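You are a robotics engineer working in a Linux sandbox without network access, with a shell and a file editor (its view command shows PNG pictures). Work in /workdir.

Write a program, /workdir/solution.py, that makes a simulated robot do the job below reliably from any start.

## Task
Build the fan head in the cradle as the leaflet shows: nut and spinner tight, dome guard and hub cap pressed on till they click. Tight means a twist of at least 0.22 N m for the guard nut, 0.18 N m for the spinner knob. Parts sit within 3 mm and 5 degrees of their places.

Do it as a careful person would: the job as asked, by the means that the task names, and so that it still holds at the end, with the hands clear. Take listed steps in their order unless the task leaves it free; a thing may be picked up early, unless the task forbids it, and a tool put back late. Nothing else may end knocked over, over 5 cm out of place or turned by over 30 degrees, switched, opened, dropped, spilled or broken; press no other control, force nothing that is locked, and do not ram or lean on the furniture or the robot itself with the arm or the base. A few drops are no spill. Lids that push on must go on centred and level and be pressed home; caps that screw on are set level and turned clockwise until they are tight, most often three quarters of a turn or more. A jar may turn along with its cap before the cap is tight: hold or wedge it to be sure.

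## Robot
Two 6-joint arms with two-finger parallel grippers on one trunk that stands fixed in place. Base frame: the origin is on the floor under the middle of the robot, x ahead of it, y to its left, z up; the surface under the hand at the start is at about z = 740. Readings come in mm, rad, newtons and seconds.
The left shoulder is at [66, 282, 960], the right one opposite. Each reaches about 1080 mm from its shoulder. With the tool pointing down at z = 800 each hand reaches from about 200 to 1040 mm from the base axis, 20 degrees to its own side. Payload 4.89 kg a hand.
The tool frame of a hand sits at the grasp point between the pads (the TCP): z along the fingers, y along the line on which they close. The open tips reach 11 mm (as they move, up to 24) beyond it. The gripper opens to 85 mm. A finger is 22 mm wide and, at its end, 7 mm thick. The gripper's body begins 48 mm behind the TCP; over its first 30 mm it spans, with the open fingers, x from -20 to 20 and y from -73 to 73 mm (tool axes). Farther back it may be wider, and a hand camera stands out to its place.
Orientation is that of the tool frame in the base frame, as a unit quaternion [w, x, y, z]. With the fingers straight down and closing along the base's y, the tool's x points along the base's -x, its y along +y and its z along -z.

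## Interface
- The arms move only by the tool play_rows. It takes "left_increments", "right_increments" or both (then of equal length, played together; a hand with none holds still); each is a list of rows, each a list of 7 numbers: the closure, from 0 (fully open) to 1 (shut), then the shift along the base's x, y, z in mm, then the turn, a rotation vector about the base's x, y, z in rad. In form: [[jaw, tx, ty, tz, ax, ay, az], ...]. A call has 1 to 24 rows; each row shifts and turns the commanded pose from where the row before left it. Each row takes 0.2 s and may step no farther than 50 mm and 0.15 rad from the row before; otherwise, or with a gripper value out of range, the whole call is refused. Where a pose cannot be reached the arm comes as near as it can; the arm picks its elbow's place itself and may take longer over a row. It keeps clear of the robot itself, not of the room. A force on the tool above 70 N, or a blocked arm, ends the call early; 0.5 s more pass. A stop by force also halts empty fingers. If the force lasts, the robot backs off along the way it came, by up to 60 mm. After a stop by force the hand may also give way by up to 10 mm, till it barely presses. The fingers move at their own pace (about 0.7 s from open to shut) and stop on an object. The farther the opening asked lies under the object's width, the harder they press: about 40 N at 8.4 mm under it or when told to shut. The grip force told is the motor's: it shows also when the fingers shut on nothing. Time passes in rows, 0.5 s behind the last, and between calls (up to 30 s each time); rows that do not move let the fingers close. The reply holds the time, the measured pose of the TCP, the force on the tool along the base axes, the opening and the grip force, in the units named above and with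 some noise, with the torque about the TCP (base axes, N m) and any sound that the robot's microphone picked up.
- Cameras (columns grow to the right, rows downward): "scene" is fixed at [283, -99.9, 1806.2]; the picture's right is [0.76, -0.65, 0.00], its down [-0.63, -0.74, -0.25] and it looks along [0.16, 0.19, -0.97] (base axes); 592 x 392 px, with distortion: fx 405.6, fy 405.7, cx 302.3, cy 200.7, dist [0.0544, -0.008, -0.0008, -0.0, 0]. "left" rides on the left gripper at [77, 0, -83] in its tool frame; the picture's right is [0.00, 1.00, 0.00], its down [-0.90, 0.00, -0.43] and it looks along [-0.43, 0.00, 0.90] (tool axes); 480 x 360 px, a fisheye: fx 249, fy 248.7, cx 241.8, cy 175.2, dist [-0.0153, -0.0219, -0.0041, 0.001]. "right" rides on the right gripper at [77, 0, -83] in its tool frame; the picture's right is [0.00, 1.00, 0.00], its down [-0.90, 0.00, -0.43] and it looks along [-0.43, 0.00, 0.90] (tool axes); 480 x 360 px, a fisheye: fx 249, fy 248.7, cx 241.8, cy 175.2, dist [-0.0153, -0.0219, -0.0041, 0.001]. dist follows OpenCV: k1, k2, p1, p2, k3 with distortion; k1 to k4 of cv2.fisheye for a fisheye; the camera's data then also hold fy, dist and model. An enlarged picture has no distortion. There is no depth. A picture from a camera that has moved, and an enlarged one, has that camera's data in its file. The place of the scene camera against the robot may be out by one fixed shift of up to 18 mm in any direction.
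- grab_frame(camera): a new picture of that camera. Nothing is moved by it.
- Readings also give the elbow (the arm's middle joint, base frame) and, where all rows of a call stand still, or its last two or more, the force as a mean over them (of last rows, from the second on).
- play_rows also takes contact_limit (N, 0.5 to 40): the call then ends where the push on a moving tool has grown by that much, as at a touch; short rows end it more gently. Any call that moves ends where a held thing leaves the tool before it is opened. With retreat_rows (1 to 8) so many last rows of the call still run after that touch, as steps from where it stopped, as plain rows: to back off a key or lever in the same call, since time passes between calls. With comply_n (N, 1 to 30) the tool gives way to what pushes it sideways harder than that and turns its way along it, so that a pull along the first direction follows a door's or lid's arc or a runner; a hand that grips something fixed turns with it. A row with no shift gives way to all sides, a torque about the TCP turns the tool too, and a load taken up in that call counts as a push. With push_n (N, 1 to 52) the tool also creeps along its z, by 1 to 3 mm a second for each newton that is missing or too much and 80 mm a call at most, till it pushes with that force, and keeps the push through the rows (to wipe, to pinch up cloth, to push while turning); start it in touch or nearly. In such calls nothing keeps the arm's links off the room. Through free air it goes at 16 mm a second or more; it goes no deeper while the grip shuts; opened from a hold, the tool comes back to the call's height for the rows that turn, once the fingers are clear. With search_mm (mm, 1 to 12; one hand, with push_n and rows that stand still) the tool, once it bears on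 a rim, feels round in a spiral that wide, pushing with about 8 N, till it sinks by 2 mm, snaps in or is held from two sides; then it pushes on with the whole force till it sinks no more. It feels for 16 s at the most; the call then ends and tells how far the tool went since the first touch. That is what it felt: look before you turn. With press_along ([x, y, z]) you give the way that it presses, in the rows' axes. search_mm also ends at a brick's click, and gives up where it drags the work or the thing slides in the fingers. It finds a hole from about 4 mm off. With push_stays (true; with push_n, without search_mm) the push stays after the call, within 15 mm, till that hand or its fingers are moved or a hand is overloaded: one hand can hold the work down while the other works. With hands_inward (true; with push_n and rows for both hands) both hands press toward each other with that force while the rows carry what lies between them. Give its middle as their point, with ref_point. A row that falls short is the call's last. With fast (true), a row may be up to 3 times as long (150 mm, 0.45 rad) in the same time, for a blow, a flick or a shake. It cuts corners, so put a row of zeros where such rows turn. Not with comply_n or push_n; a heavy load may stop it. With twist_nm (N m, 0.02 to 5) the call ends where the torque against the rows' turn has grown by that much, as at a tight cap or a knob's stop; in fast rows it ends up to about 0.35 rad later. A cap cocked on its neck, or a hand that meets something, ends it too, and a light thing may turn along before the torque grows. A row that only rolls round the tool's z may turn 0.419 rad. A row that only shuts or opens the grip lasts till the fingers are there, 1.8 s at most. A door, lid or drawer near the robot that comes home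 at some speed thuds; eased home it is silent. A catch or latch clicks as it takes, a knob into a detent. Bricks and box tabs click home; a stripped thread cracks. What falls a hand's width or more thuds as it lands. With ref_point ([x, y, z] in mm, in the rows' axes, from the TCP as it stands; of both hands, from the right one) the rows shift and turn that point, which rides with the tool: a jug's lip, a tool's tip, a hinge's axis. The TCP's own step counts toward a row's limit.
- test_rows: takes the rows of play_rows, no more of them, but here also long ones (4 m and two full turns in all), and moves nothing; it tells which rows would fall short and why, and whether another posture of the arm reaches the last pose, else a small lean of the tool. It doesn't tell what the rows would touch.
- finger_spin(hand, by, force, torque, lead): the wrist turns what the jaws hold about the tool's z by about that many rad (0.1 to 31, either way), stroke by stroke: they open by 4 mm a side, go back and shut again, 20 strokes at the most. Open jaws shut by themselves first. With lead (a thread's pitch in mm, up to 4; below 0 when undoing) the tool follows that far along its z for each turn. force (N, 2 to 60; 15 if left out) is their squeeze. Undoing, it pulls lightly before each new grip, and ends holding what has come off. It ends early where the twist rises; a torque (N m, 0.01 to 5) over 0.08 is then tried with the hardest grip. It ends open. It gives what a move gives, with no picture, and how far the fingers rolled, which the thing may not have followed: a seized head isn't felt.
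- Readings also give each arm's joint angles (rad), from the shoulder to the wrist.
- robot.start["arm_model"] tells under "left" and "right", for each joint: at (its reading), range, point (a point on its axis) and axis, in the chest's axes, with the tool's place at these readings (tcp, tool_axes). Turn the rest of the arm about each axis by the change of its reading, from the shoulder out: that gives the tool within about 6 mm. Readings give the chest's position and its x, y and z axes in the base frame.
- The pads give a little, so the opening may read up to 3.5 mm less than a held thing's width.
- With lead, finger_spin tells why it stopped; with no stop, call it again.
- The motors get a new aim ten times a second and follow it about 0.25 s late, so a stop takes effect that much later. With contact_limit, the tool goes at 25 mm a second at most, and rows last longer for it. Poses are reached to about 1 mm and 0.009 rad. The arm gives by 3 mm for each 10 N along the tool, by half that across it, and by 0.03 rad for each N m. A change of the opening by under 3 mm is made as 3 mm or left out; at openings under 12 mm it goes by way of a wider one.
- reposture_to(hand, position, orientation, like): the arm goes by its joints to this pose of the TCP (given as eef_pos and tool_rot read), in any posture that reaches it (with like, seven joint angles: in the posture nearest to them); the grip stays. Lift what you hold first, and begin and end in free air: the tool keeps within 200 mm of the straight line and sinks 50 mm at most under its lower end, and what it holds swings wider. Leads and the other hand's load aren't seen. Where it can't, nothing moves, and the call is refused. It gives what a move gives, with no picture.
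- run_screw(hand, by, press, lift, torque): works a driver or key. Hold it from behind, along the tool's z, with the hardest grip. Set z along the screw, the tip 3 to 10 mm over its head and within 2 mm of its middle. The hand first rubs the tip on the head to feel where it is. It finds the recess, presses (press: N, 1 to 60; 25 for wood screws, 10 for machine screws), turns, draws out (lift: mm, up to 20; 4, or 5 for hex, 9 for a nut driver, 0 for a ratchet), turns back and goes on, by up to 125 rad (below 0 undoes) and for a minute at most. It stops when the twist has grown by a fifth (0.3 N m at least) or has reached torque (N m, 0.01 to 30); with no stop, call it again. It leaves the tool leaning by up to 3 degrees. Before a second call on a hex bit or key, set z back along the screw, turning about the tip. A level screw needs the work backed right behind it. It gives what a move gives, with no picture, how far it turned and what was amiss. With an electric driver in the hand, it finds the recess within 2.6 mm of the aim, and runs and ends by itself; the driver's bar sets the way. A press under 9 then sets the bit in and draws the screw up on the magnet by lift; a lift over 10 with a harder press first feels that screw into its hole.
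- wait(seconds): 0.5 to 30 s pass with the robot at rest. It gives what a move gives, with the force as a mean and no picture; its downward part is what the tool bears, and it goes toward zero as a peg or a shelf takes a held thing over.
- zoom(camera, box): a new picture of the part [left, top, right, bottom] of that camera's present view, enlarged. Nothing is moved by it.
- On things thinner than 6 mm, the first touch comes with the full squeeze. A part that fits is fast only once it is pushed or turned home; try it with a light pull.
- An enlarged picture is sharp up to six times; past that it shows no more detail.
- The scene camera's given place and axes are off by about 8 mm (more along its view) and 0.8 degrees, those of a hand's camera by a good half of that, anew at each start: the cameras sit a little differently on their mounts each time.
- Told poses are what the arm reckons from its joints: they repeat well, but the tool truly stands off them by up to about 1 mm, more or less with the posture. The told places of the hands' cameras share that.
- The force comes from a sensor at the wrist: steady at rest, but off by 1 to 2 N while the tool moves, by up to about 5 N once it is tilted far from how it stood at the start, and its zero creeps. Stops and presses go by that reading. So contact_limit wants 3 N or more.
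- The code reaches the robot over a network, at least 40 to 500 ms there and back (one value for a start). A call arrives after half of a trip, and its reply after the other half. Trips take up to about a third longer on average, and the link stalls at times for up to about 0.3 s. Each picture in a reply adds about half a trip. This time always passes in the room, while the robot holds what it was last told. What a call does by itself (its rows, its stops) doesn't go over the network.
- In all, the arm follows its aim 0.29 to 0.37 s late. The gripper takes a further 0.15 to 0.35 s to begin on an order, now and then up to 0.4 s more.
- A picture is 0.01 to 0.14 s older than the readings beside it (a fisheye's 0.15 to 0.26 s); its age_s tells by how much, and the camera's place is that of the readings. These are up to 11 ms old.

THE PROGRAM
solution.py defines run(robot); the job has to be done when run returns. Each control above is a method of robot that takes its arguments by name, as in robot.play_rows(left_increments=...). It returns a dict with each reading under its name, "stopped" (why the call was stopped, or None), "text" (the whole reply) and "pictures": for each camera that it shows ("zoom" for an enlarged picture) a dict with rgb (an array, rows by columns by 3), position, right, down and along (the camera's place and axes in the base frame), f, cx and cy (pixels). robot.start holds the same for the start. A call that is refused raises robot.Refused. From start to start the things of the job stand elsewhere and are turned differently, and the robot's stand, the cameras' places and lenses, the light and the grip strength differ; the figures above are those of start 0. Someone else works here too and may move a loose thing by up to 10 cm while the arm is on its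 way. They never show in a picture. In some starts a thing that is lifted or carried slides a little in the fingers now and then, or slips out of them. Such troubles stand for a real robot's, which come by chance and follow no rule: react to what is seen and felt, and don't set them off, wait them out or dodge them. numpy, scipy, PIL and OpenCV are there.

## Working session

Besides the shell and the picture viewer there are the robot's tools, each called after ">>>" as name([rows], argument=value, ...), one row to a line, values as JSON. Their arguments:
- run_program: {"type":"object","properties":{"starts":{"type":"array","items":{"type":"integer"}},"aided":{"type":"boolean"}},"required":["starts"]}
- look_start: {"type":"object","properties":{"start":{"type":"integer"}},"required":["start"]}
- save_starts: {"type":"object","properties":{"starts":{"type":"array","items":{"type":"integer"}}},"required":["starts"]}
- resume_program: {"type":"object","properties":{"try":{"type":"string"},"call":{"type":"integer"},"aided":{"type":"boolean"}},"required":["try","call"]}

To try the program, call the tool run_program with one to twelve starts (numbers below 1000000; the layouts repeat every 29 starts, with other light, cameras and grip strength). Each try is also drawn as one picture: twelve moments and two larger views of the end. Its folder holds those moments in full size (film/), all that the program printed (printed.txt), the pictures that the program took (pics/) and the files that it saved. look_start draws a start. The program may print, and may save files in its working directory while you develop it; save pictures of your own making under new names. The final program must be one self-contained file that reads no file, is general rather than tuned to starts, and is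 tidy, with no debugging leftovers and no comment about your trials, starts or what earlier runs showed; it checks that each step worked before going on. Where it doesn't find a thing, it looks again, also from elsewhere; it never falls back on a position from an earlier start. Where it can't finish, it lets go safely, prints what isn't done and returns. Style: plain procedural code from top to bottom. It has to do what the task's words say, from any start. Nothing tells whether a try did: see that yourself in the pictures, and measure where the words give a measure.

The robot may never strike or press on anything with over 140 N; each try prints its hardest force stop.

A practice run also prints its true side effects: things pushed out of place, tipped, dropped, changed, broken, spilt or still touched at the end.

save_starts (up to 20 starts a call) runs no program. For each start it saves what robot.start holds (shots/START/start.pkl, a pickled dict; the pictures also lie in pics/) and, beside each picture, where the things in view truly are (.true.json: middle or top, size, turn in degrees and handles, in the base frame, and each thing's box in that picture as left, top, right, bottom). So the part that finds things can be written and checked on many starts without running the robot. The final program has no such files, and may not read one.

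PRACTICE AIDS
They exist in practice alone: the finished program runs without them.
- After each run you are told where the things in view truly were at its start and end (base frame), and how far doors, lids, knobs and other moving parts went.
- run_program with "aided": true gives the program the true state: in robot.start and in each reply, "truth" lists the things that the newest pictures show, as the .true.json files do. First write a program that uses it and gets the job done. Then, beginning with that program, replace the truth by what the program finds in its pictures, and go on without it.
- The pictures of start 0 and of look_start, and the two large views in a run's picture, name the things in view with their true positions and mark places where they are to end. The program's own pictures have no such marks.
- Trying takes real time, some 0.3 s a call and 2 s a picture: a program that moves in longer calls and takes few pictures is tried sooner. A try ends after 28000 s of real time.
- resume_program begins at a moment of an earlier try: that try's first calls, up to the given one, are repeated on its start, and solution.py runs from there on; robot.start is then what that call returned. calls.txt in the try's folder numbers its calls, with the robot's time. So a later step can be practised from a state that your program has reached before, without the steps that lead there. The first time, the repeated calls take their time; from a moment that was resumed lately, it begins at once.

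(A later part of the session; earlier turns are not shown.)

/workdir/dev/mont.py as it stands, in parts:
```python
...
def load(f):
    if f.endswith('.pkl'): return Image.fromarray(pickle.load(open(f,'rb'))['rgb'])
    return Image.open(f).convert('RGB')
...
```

View /workdir/dev/m1.png

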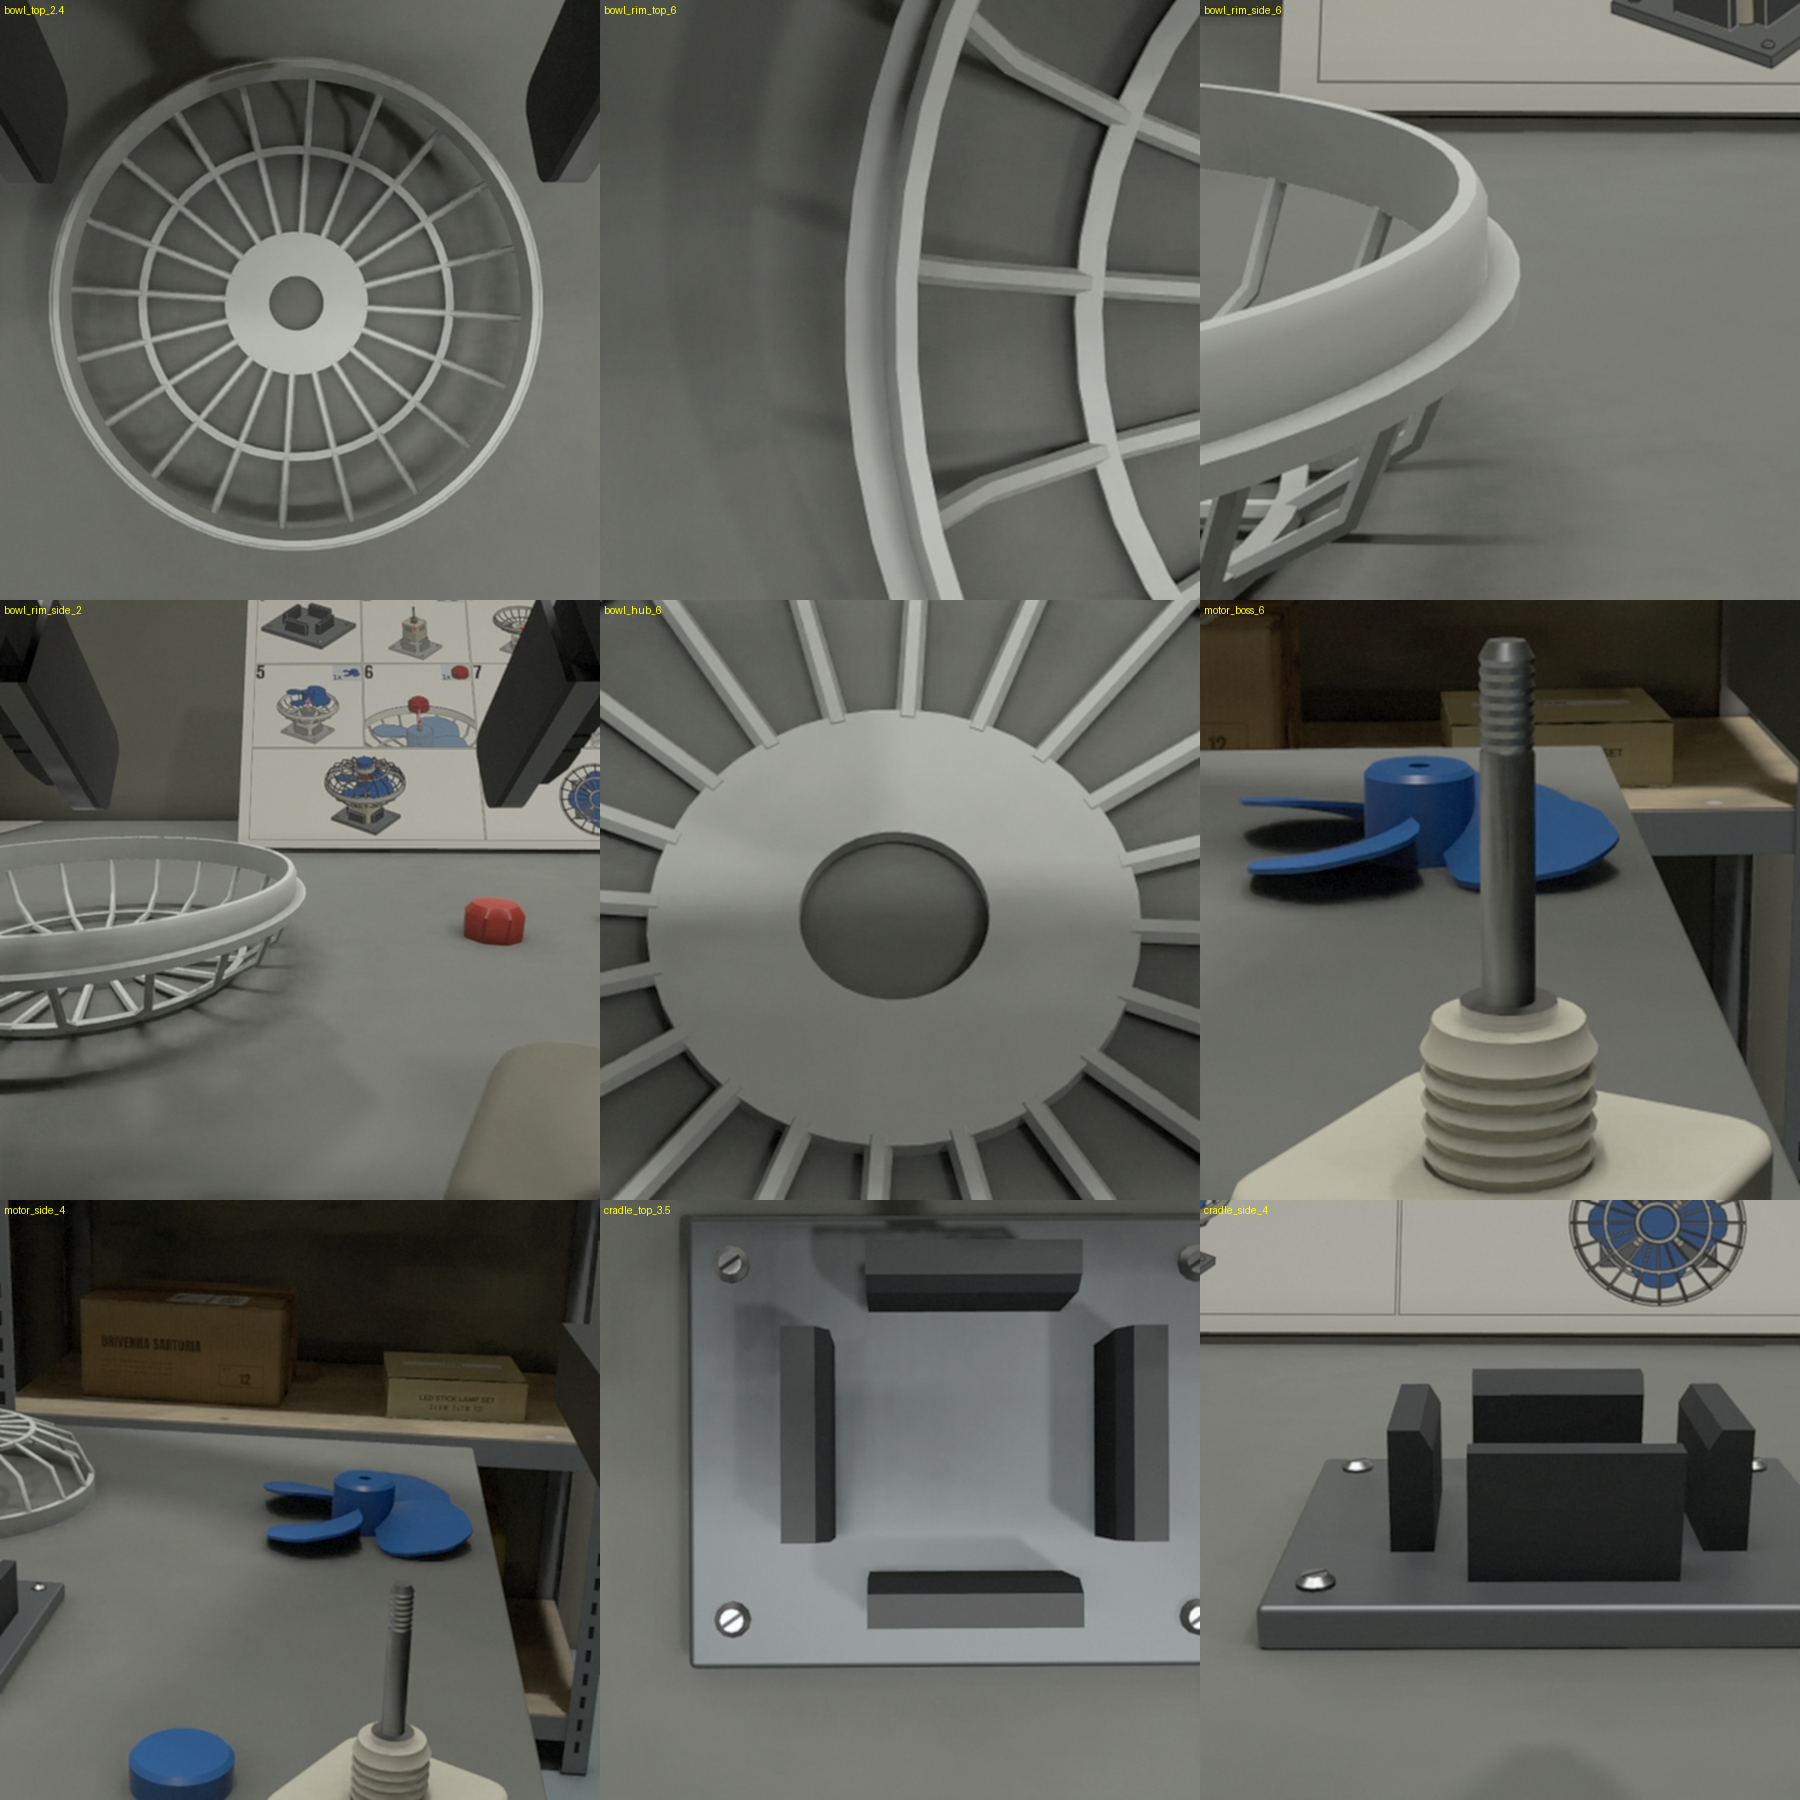

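View /workdir/dev/m2.png

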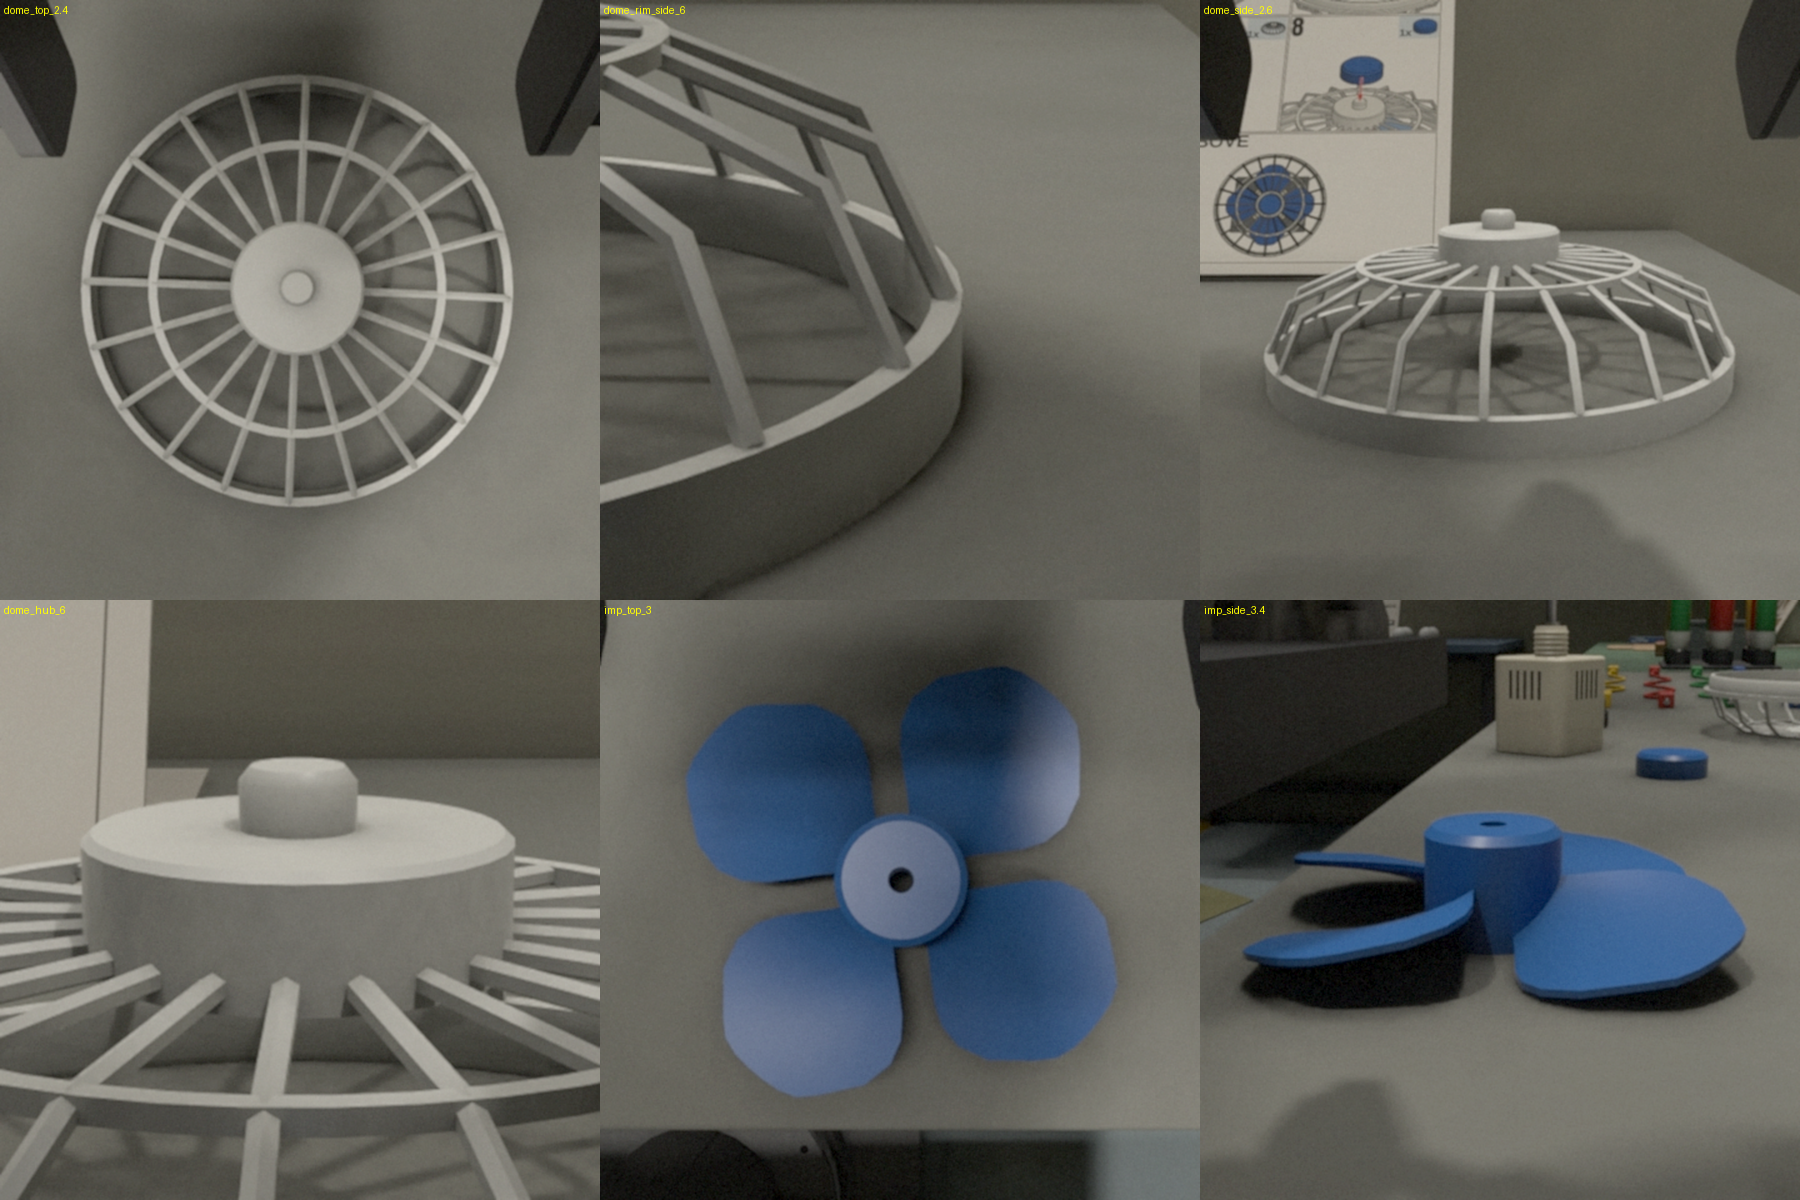

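```bash
cd /workdir; cat > dev/geo.py <<'E'
import numpy as np, pickle, cv2
from scipy.spatial.transform import Rotation as Rot
from scipy.optimize import least_squares
from scipy.ndimage import map_coordinates, gaussian_filter
from PIL import Image, ImageDraw
def rv(v): return Rot.from_rotvec(v).as_matrix()
def loadpic(f,hand):
    P=pickle.load(open(f,'rb')); P['hand']=hand; P['name']=f.split('/')[-1][:-4]
    R=np.array([P['right'],P['down'],P['along']]).T
    u,_,vt=np.linalg.svd(R); P['R']=u@vt
    P['img']=gaussian_filter(P['rgb'].astype(np.float32),(0.7,0.7,0))
    return P
def proj(P,X,m):
    R=P['R']@rv(m[3:]*1e-3); c=P['position']+P['R']@m[:3]
    q=(X-c)@R
    return q[:,:2]/q[:,2:]*P['f']+[P['cx'],P['cy']]
def circle(r,z,n=72,a0=0,a1=2*np.pi):
    a=np.linspace(a0,a1,n,endpoint=False)
    return np.c_[r*np.cos(a),r*np.sin(a),np.full(n,z)],np.c_[-np.sin(a),np.cos(a),np.zeros(n)]
def seg(a,b,n=10):
    a=np.array(a,float);b=np.array(b,float); s=np.linspace(.1,.9,n)[:,None]
    return a+(b-a)*s,np.tile((b-a)/np.linalg.norm(b-a),(n,1))
def search(P,u,n,L):
    s=np.arange(-L-1,L+1.01,0.5); t=np.c_[-n[:,1],n[:,0]]
    prof=0
    for o in (-1.5,0,1.5):
        pts=u[:,None]+n[:,None]*s[None,:,None]+t[:,None]*o
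        prof=prof+np.stack([map_coordinates(P['img'][...,c],[pts[...,1],pts[...,0]],order=1,mode='nearest') for c in range(3)],-1)/3
    g=np.linalg.norm(prof[:,2:]-prof[:,:-2],axis=-1); s=s[1:-1]
    pk=np.zeros_like(g,bool); pk[:,1:-1]=(g[:,1:-1]>=g[:,:-2])&(g[:,1:-1]>g[:,2:])
    sc=np.where(pk,np.sqrt(g)*np.exp(-0.5*(s/(0.6*L))**2),0)
    i=np.clip(sc.argmax(1),1,len(s)-2); k=np.arange(len(u))
    a,b,c=g[k,i-1],g[k,i],g[k,i+1]
    d=s[i]+0.25*np.clip((a-c)/np.minimum(a-2*b+c,-1e-6),-1,1)
    H,W=P['img'].shape[:2]
    ok=(b>3)&pk[k,i]&(u[:,0]>L)&(u[:,0]<W-L)&(u[:,1]>L)&(u[:,1]<H-L)
    return d,ok,b
def fit(par,free,items,Ls,prior={},verbose=True):
    """items: list of (pic, fn(par)->(X,T))"""
    names=list(free)
    def mount(p,P): return np.array([p[P['hand'][0]+k] for k in ('x','y','z','a','b','c')])+np.array([p.get(P['name']+k,0) for k in ('x','y','z','a','b','c')])
    p0=dict(par)
    for L in Ls:
        obs=[]
        for P,fn in items:
            X,T=fn(par,P); m=mount(par,P); u=proj(P,X,m); t=proj(P,X+0.1*T,m)-u; t/=np.linalg.norm(t,axis=1)[:,None]+1e-9
            n=np.c_[t[:,1],-t[:,0]]; d,ok,b=search(P,u,n,L)
            obs.append((u+n*d[:,None],n,ok))
        def res(x,split=False):
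            p=dict(par); p.update(zip(names,x)); out=[]
            for (P,fn),(q,n,ok) in zip(items,obs):
                X,_=fn(p,P); out.append(((proj(P,X,mount(p,P))-q)*n).sum(1)[ok])
            if split: return out
            out.append(np.array([(p[k]-v)/s*0.3 for k,(v,s) in prior.items()]))
            return np.concatenate(out)
        x=least_squares(res,[par[k] for k in names],loss='cauchy',f_scale=max(0.4,L/6),max_nfev=15).x
        par=dict(par); par.update(zip(names,x))
    if verbose:
        for (P,fn),r in zip(items,res(x,True)): print(P['name'],len(r),round(float(np.median(abs(r))),2) if len(r) else None,end=' | ')
        print(); print({k:round(float(par[k]),2) for k in names})
    return par
def draw(par,items,out,cols=4,size=480):
    ims={}
    for P,fn in items:
        if P['name'] not in ims:
            ims[P['name']]=Image.fromarray(P['rgb']).point(lambda v:int(255*(v/255)**0.7)).resize((size,size),Image.LANCZOS)
        m=np.array([par[P['hand'][0]+k]+par.get(P['name']+k,0) for k in ('x','y','z','a','b','c')])
        d=ImageDraw.Draw(ims[P['name']]); s=size/P['rgb'].shape[0]
        for x,y in (proj(P,fn(par,P)[0],m)+.5)*s-.5: d.rectangle([x-.4,y-.4,x+.9,y+.9],fill=(255,0,255))
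    W=Image.new('RGB',(size*cols,size*((len(ims)+cols-1)//cols)))
    for k,im in enumerate(ims.values()): W.paste(im.rotate(180),(size*(k%cols),size*(k//cols)))
    W.save(out)
E
cat > dev/g1.py <<'E'
from geo import *
A='/workdir/runs/004_start0/';B='/workdir/runs/006_start0/'
L=lambda n:loadpic(A+n+'.pkl','left'); L2=lambda n:loadpic(B+n+'.pkl','left')
def cat(l): return np.vstack([a for a,b in l]),np.vstack([b for a,b in l])
def circ(o,*ks):
    def fn(p,P):
        X,T=cat([circle(p[o+k+'r'],p[o+k+'z']) for k in ks]); return X+[p[o+'X'],p[o+'Y'],740],T
    return fn
def cradle(p,P):
    l=[]
    for k in range(4):
        R=rv([0,0,k*np.pi/2+p['cyaw']*np.pi/180]); a,b,w,z=p['ci'],p['co'],p['cw'],p['cz']
        for s,e in (([b,-w,z],[b,w,z]),([a,-w,z],[a,w,z]),([a,w,z],[b,w,z]),([a,-w,z],[b,-w,z])):
            X,T=seg(s,e,14 if s[0]==e[0] else 4); l.append((X@R.T,T@R.T))
    X,T=cat(l); return X+[p['cX'],p['cY'],740],T
par={h+k:0. for h in 'lr' for k in 'xyzabc'}
par.update(nutX=308,nutY=288,nut1r=10,nut1z=13,spiX=509,spiY=89,spi1r=10,spi1z=16,capX=365,capY=62,cap1r=16,cap1z=12,bowX=477,bowY=260,bow1r=10,bow1z=2.5,bow2r=26,bow2z=2.5,
 cX=477,cY=-27,cyaw=0,ci=27.5,co=33.5,cw=19,cz=30)
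items=[(L(f'guard_nut_{k}'),circ('nut','1')) for k in range(2)]+[(L(f'spinner_knob_{k}'),circ('spi','1')) for k in range(3)]+[(L(f'hub_cap_{k}'),circ('cap','1')) for k in range(3)]
items+=[(L(f'bowl_guard_{k}'),circ('bow','1','2')) for k in range(3)]+[(L2(n),circ('bow','1','2')) for n in ('bowl_top_2.4','bowl_hub_6')]
ci=[(L(f'cradle_{k}'),cradle) for k in range(3)]+[(L2(n),cradle) for n in ('cradle_top_3.5','cradle_side_4')]
if __name__=='__main__':
    draw(par,items+ci,'m1.png',cols=5,size=320)
E
cd dev; python3 g1.py
```

```text
(no output)
```

View /workdir/dev/m1.png

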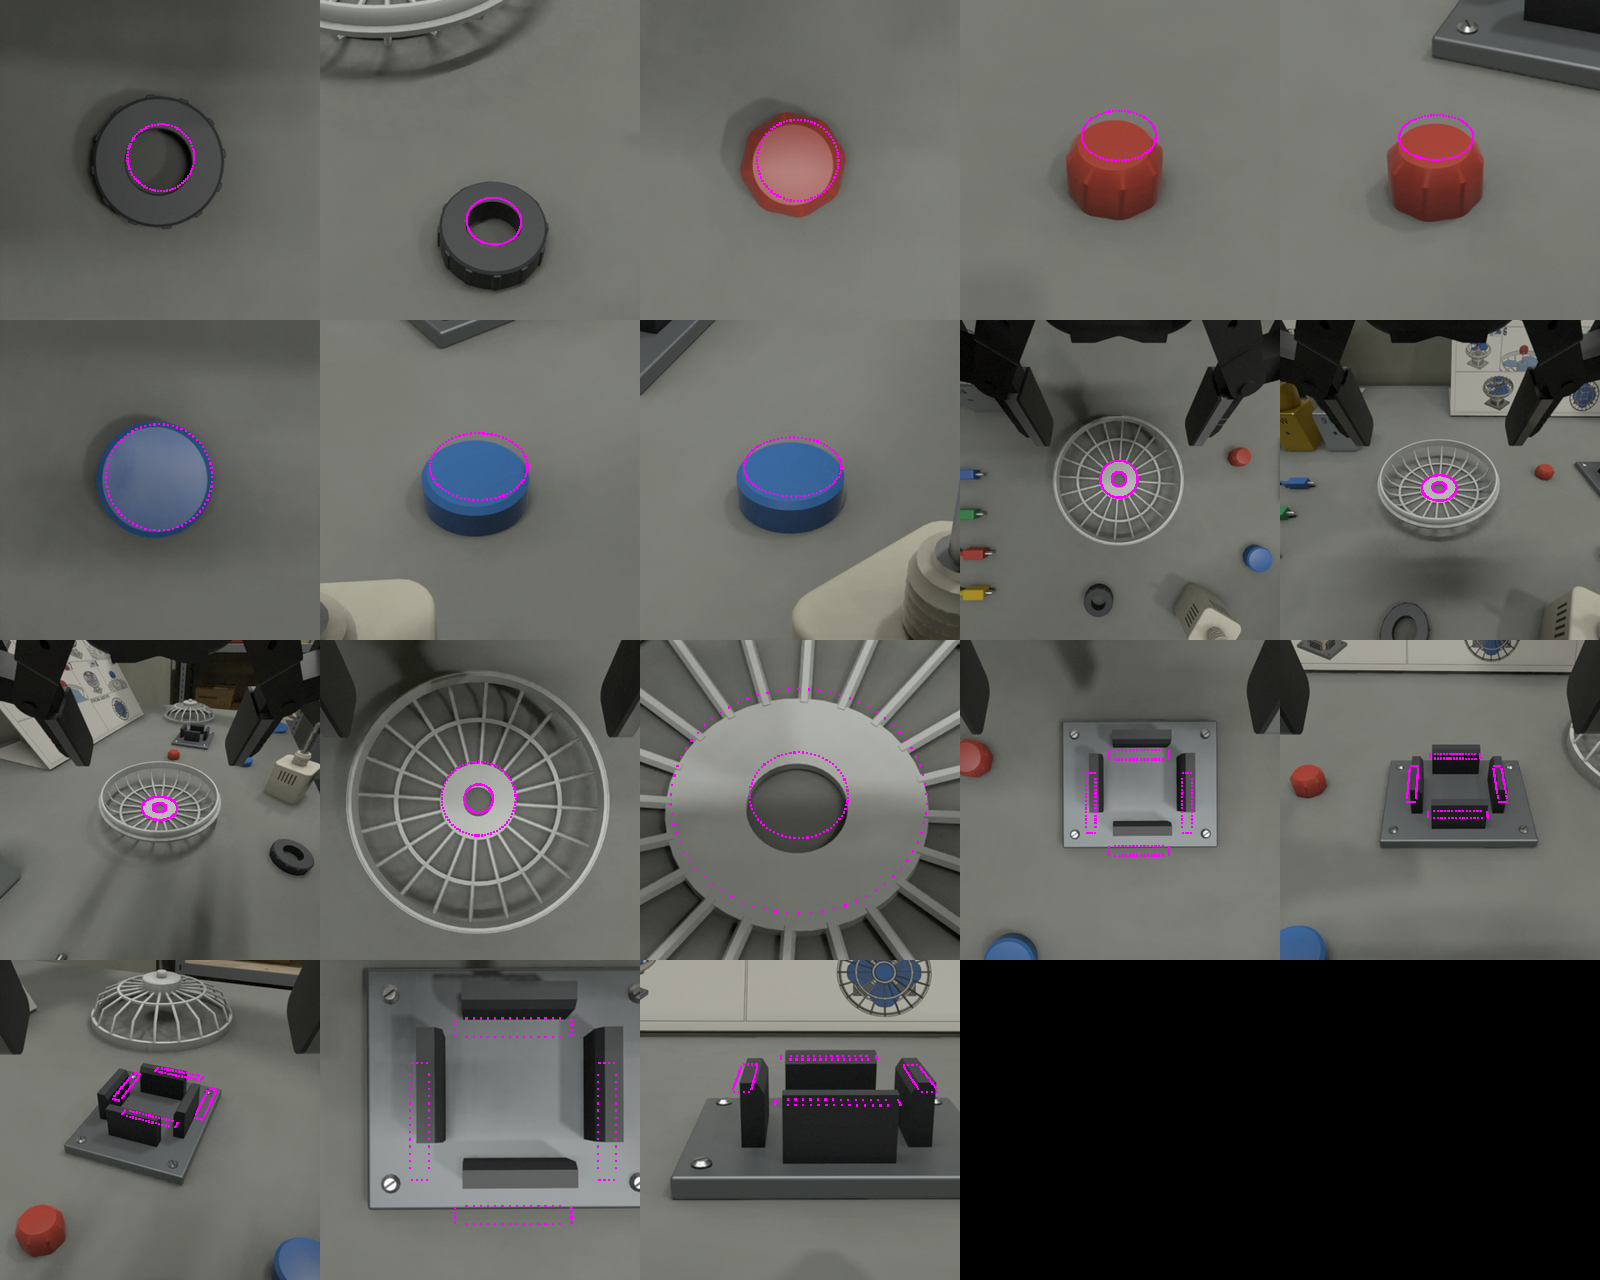

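```bash
cd /workdir/dev; cat > g2.py <<'E'
from g1 import *
par.update(cX=488,cY=-28,ci=28,co=34,cw=18,cz=29)
M=['l'+k for k in 'xyzabc']
prior={k:(0,4 if k[1] in 'xyz' else 8) for k in M}
for o in ('nut','spi','cap','bow'):
    for k in 'XY': prior[o+k]=(par[o+k],0.7)
pos=[o+k for o in ('nut','spi','cap','bow') for k in 'XY']
par.update(lx=0,ly=-1,lz=0)
par=fit(par,M+pos,items,[16,12,8,5],prior)
par=fit(par,M+pos+['nut1r','spi1r','cap1r','bow1r','bow2r','bow1z'],items,[5,4,3],prior)
par=fit(par,['cX','cY','cyaw'],ci,[8,6],{})
par=fit(par,['cX','cY','cyaw','ci','co','cw','cz'],ci,[6,4,3],{})
draw(par,items+ci,'m1.png',cols=5,size=320)
pickle.dump(par,open('par.pkl','wb'))
E
time python3 g2.py
```

```text
guard_nut_0 72 0.21 | guard_nut_1 53 0.2 | spinner_knob_0 68 1.84 | spinner_knob_1 37 3.09 | spinner_knob_2 72 1.38 | hub_cap_0 72 2.57 | hub_cap_1 72 1.45 | hub_cap_2 72 2.2 | bowl_guard_0 144 0.3 | bowl_guard_1 144 0.53 | bowl_guard_2 144 0.52 | bowl_top_2.4 144 0.24 | bowl_hub_6 135 0.29 | 
{'lx': -0.77, 'ly': 3.23, 'lz': 5.1, 'la': 7.1, 'lb': 3.77, 'lc': 8.2, 'nutX': 308.19, 'nutY': 288.77, 'spiX': 509.05, 'spiY': 90.36, 'capX': 365.11, 'capY': 63.23, 'bowX': 476.1, 'bowY': 260.3}
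guard_nut_0 72 0.11 | guard_nut_1 53 0.13 | spinner_knob_0 72 0.06 | spinner_knob_1 15 1.57 | spinner_knob_2 72 0.17 | hub_cap_0 72 0.05 | hub_cap_1 63 2.11 | hub_cap_2 53 2.41 | bowl_guard_0 144 0.27 | bowl_guard_1 144 0.58 | bowl_guard_2 144 0.9 | bowl_top_2.4 144 0.14 | bowl_hub_6 133 0.22 | 
{'lx': 0.16, 'ly': 3.13, 'lz': 2.48, 'la': 6.8, 'lb': 2.56, 'lc': 11.99, 'nutX': 308.16, 'nutY': 289.45, 'spiX': 509.37, 'spiY': 90.91, 'capX': 365.76, 'capY': 64.0, 'bowX': 476.1, 'bowY': 261.01, 'nut1r': 10.1, 'spi1r': 9.78, 'cap1r': 15.64, 'bow1r': 10.16, 'bow2r': 26.4, 'bow1z': 2.31}
cradle_0 123 2.0 | cradle_1 126 1.15 | cradle_2 123 2.01 | cradle_top_3.5 81 4.72 | cradle_side_4 83 1.47 | 
{'cX': 485.72, 'cY': -28.08, 'cyaw': -0.37}
cradle_0 117 0.58 | cradle_1 114 1.21 | cradle_2 81 2.45 | cradle_top_3.5 116 0.2 | cradle_side_4 36 0.46 | 
{'cX': 484.54, 'cY': -28.48, 'cyaw': -0.49, 'ci': 27.4, 'co': 33.35, 'cw': 18.78, 'cz': 29.62}
real	0m3.410s
user	0m4.787s
sys	0m0.087s
```

View /workdir/dev/m1.png

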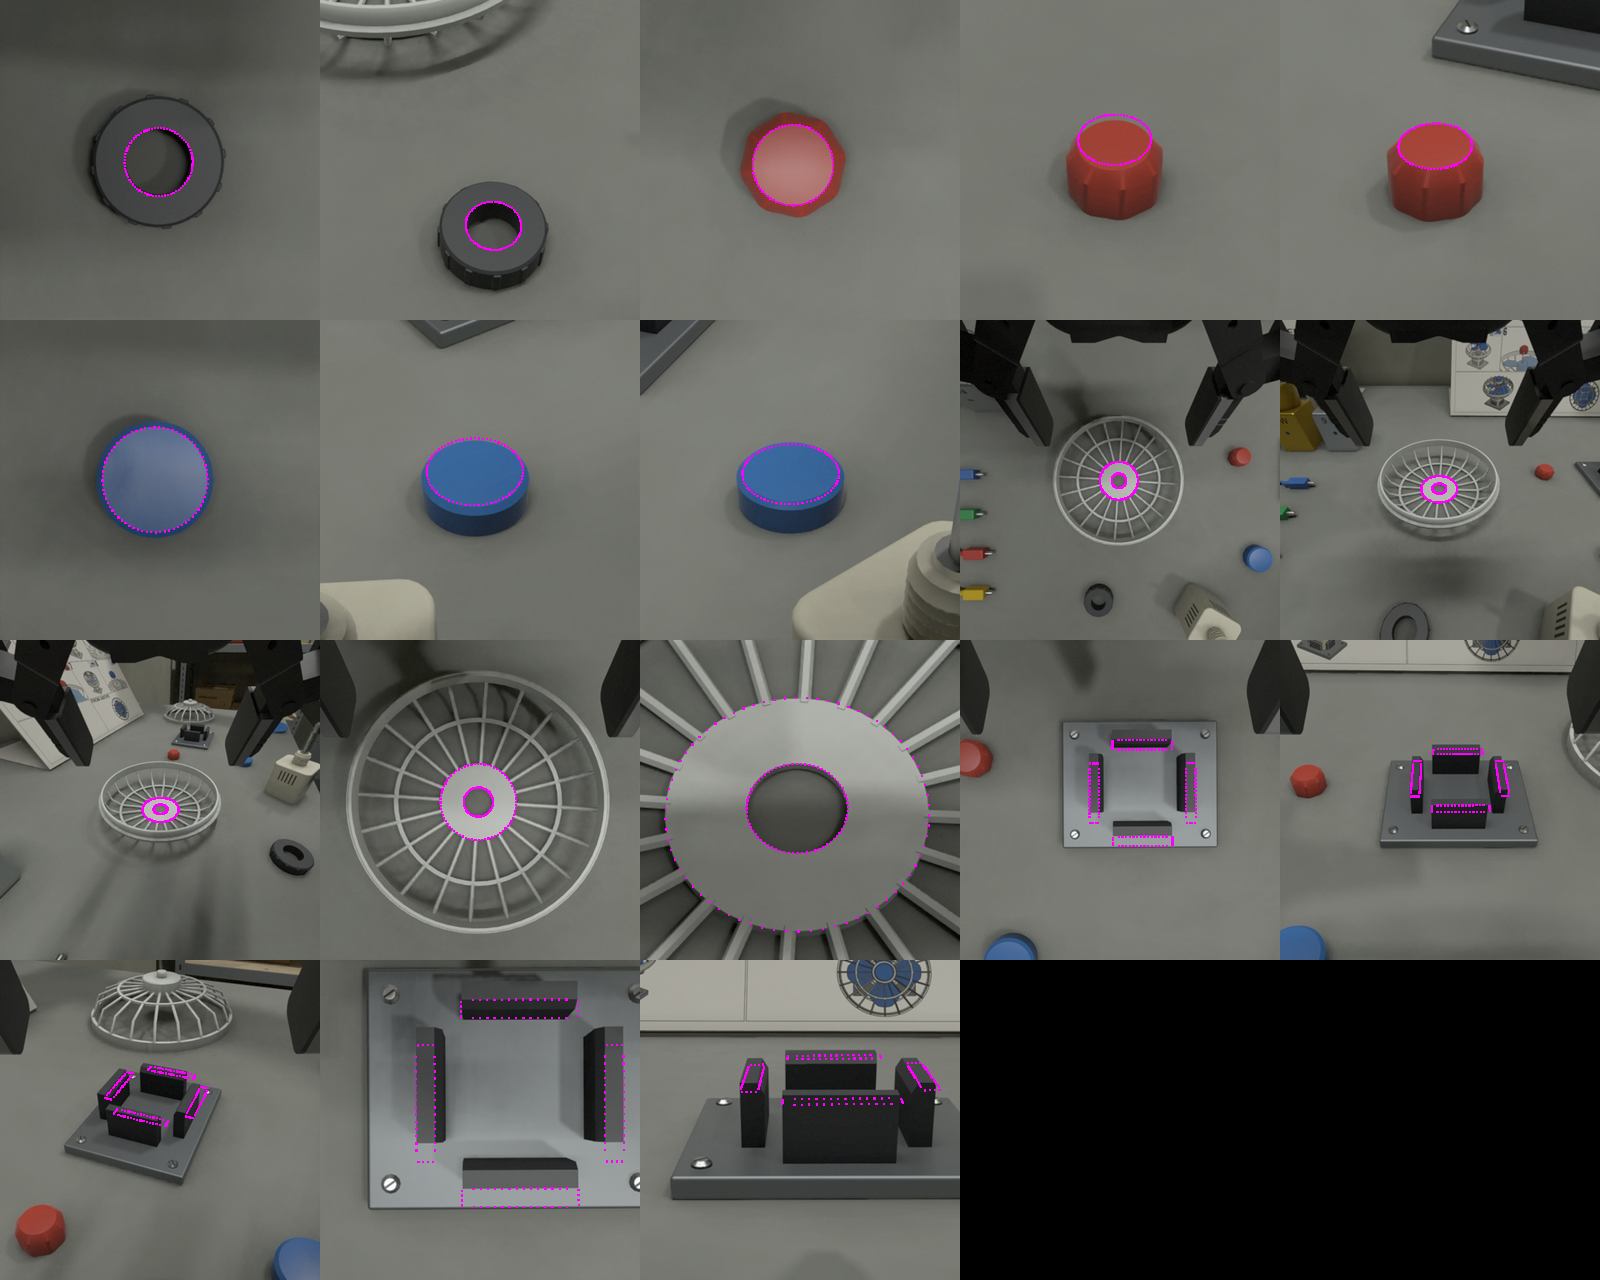

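```bash
cd /workdir/dev; python3 - <<'E'
s=open('geo.py').read()
s=s.replace("def fit(par","""def shift_search(P,u,n,W):
    if 'gx' not in P:
        im=cv2.GaussianBlur(P['img'],(0,0),0.8)
        P['gx']=cv2.Sobel(im,cv2.CV_32F,1,0)/8; P['gy']=cv2.Sobel(im,cv2.CV_32F,0,1)/8
    H=P['gx'].shape[0]; sc=np.zeros((2*W+1,2*W+1))
    gx=np.pad(P['gx'],((2*W,2*W),(2*W,2*W),(0,0))); gy=np.pad(P['gy'],((2*W,2*W),(2*W,2*W),(0,0)))
    for (x,y),(a,b) in zip(np.round(u).astype(int),n):
        if not(0<=x<H and 0<=y<H): continue
        sl=(slice(y+W,y+3*W+1),slice(x+W,x+3*W+1))
        g=np.linalg.norm(gx[sl]*a+gy[sl]*b,axis=-1); t=np.linalg.norm(-gx[sl]*b+gy[sl]*a,axis=-1)
        g=np.maximum(g-t,0); sc+=g/(g+3)
    j,i=np.unravel_index(sc.argmax(),sc.shape)
    return np.array([i-W,j-W],float)
def fit(par""")
s=s.replace("n=np.c_[t[:,1],-t[:,0]]; d,ok,b","n=np.c_[t[:,1],-t[:,0]]\n            if L<0: u=u+shift_search(P,u,n,-L)\n            d,ok,b").replace("search(P,u,n,L)\n            obs","search(P,u,n,L if L>0 else 4)\n            obs").replace("max(0.4,L/6)","max(0.4,abs(L)/6)")
open('geo.py','w').write(s)
E
cat > g2.py <<'E'
from g1 import *
par.update(cX=490,cY=-28,ci=27.4,co=33.4,cw=18.8,cz=29.6)
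M=['l'+k for k in 'xyzabc']
prior={k:(0,4 if k[1] in 'xyz' else 8) for k in M}
for o in ('nut','spi','cap','bow'):
    for k in 'XY': prior[o+k]=(par[o+k],0.7)
pos=[o+k for o in ('nut','spi','cap','bow') for k in 'XY']+['cX','cY','cyaw']
par=fit(par,M+pos,items+ci,[-30,-20,-10],prior)
dims=['nut1r','spi1r','cap1r','bow1r','bow2r','bow1z','bow2z','spi1z','cap1z','nut1z','ci','co','cw','cz']
par=fit(par,M+pos+dims,items+ci,[-10,-10,-6],prior)
nu=[P['name']+k for P,_ in items+ci for k in 'xyz']
for k in nu: par[k]=0.; prior[k]=(0,0.05)
par=fit(par,M+pos+dims+nu,items+ci,[-6,3],prior)
draw(par,items+ci,'m1.png',cols=5,size=320)
pickle.dump(par,open('par.pkl','wb'))
E
time python3 g2.py
```

```text
guard_nut_0 72 0.24 | guard_nut_1 53 0.58 | spinner_knob_0 72 1.57 | spinner_knob_1 72 6.24 | spinner_knob_2 72 1.67 | hub_cap_0 72 2.13 | hub_cap_1 72 1.72 | hub_cap_2 72 1.78 | bowl_guard_0 144 0.45 | bowl_guard_1 144 0.55 | bowl_guard_2 144 0.4 | bowl_top_2.4 144 0.49 | bowl_hub_6 136 0.87 | cradle_0 138 0.54 | cradle_1 143 0.44 | cradle_2 144 2.06 | cradle_top_3.5 139 0.88 | cradle_side_4 143 2.25 | 
{'lx': 0.89, 'ly': 2.73, 'lz': 3.5, 'la': 6.58, 'lb': -3.27, 'lc': 14.74, 'nutX': 307.74, 'nutY': 288.77, 'spiX': 508.7, 'spiY': 90.49, 'capX': 364.91, 'capY': 63.36, 'bowX': 475.61, 'bowY': 260.54, 'cX': 490.22, 'cY': -28.8, 'cyaw': -0.44}
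guard_nut_0 72 0.2 | guard_nut_1 53 0.41 | spinner_knob_0 72 0.09 | spinner_knob_1 71 0.16 | spinner_knob_2 72 0.23 | hub_cap_0 72 0.07 | hub_cap_1 72 1.91 | hub_cap_2 72 0.32 | bowl_guard_0 144 0.35 | bowl_guard_1 144 0.23 | bowl_guard_2 144 0.19 | bowl_top_2.4 144 0.41 | bowl_hub_6 133 0.17 | cradle_0 138 0.81 | cradle_1 141 0.54 | cradle_2 144 0.18 | cradle_top_3.5 139 0.29 | cradle_side_4 130 1.48 | 
{'lx': -0.37, 'ly': 0.65, 'lz': 2.04, 'la': 2.06, 'lb': -3.17, 'lc': 5.94, 'nutX': 306.75, 'nutY': 287.5, 'spiX': 508.0, 'spiY': 89.0, 'capX': 364.38, 'capY': 62.1, 'bowX': 474.93, 'bowY': 259.31, 'cX': 488.99, 'cY': -30.05, 'cyaw': -0.08, 'nut1r': 10.17, 'spi1r': 9.9, 'cap1r': 15.79, 'bow1r': 10.22, 'bow2r': 26.53, 'bow1z': 1.15, 'bow2z': 1.16, 'spi1z': 13.4, 'cap1z': 10.19, 'nut1z': 11.54, 'ci': 27.49, 'co': 33.47, 'cw': 18.72, 'cz': 29.66}
guard_nut_0 72 0.09 | guard_nut_1 53 0.05 | spinner_knob_0 72 0.07 | spinner_knob_1 71 0.11 | spinner_knob_2 71 0.09 | hub_cap_0 72 0.06 | hub_cap_1 71 0.17 | hub_cap_2 71 0.11 | bowl_guard_0 144 0.19 | bowl_guard_1 144 0.19 | bowl_guard_2 144 0.19 | bowl_top_2.4 144 0.15 | bowl_hub_6 134 0.16 | cradle_0 138 0.07 | cradle_1 141 0.06 | cradle_2 144 0.15 | cradle_top_3.5 139 0.05 | cradle_side_4 130 0.1 | 
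{'lx': -0.39, 'ly': 0.66, 'lz': -0.1, 'la': 0.87, 'lb': -2.71, 'lc': 2.17, 'nutX': 307.08, 'nutY': 287.63, 'spiX': 508.23, 'spiY': 89.07, 'capX': 364.68, 'capY': 62.19, 'bowX': 475.13, 'bowY': 259.16, 'cX': 489.33, 'cY': -30.15, 'cyaw': 0.18, 'nut1r': 10.27, 'spi1r': 9.98, 'cap1r': 15.88, 'bow1r': 10.33, 'bow2r': 26.82, 'bow1z': 1.24, 'bow2z': 1.26, 'spi1z': 13.77, 'cap1z': 10.7, 'nut1z': 11.51, 'ci': 27.76, 'co': 33.77, 'cw': 18.87, 'cz': 30.12, 'guard_nut_0x': -0.01, 'guard_nut_0y': -0.01, 'guard_nut_0z': -0.0, 'guard_nut_1x': 0.42, 'guard_nut_1y': 0.0, 'guard_nut_1z': 0.0, 'spinner_knob_0x': -0.03, 'spinner_knob_0y': -0.04, 'spinner_knob_0z': 0.04, 'spinner_knob_1x': -0.0, 'spinner_knob_1y': 0.03, 'spinner_knob_1z': -0.02, 'spinner_knob_2x': 0.12, 'spinner_knob_2y': -0.01, 'spinner_knob_2z': -0.02, 'hub_cap_0x': -0.01, 'hub_cap_0y': -0.01, 'hub_cap_0z': 0.03, 'hub_cap_1x': -0.02, 'hub_cap_1y': 0.69, 'hub_cap_1z': -0.03, 'hub_cap_2x': 0.17, 'hub_cap_2y': 0.0, 'hub_cap_2z': 0.0, 'bowl_guard_0x': 0.03, 'bowl_guard_0y': -0.44, 'bowl_guard_0z': -0.0, 'bowl_guard_1x': 0.01, 'bowl_guard_1y': 0.17, 'bowl_guard_1z': -0.01, 'bowl_guard_2x': -0.01, 'bowl_guard_2y': -0.01, 'bowl_guard_2z': -0.0, 'bowl_top_2.4x': -0.02, 'bowl_top_2.4y': 0.06, 'bowl_top_2.4z': 0.05, 'bowl_hub_6x': -0.25, 'bowl_hub_6y': -0.02, 'bowl_hub_6z': -0.03, 'cradle_0x': 0.16, 'cradle_0y': -0.66, 'cradle_0z': -0.08, 'cradle_1x': -0.44, 'cradle_1y': 0.24, 'cradle_1z': 0.02, 'cradle_2x': -0.03, 'cradle_2y': -0.04, 'cradle_2z': 0.03, 'cradle_top_3.5x': 0.0, 'cradle_top_3.5y': 0.01, 'cradle_top_3.5z': 0.0, 'cradle_side_4x': -0.57, 'cradle_side_4y': -0.01, 'cradle_side_4z': -0.01}
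real	0m10.303s
user	0m15.473s
sys	0m0.208s
```

```bash
cd /workdir/dev; cat > g3.py <<'E'
from g1 import *
par=pickle.load(open('par.pkl','rb'))
def side(P,c,r0,r1,z0,z1,sc,step=5,m=None):
    if m is None: m=np.array([par[P['hand'][0]+k] for k in 'xyzabc'])
    d=np.array(c[:2])-P['position'][:2]; d/=np.linalg.norm(d); e=np.array([d[1],-d[0],0])
    r=np.arange(r0,r1,1/sc); z=np.arange(z1,z0,-1/sc)
    X=np.array([c[0],c[1],c[2]])+r[None,:,None]*e+z[:,None,None]*np.array([0,0,1.])
    u=proj(P,X.reshape(-1,3),m).reshape(len(z),len(r),2).astype(np.float32)
    im=Image.fromarray(cv2.remap(P['rgb'],u[...,0],u[...,1],cv2.INTER_CUBIC)).point(lambda v:int(255*(v/255)**0.7))
    D=ImageDraw.Draw(im,'RGBA')
    for v in range(-200,200,step):
        if r0<=v<r1: D.line([(v-r0)*sc,0,(v-r0)*sc,im.size[1]],fill=(255,0,255,70)); D.text(((v-r0)*sc+2,2),str(v),fill=(255,255,0))
        if z0<v<=z1: D.line([0,(z1-v)*sc,im.size[0],(z1-v)*sc],fill=(255,0,255,70)); D.text((2,(z1-v)*sc),str(v),fill=(255,255,0))
    return im
R2=lambda n:loadpic(B+n+'.pkl','right')
if __name__=='__main__':
    W=Image.new('RGB',(1800,1300))
    W.paste(side(L2('motor_boss_6'),[296.3,147.7,739],-20,20,45,120,12),(0,0))
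    W.paste(side(L2('bowl_rim_side_6'),[475.1,259.2,739],60,95,10,50,14),(490,0))
    W.paste(side(R2('dome_hub_6'),[551,-219,740],-30,30,30,65,12),(1000,0))
    W.paste(side(R2('imp_side_3.4'),[311,-207,740],-35,35,-5,35,10),(1000,430))
    W.paste(side(R2('dome_side_2.6'),[551,-219,740],-95,95,-5,65,6,10),(500,850))
    W.paste(side(L('fan_motor_1'),[296.3,147.7,739],-40,40,-10,125,2.9,10),(0,905))
    W.save('m1.png')
E
python3 g3.py
```

```text
(no output)
```

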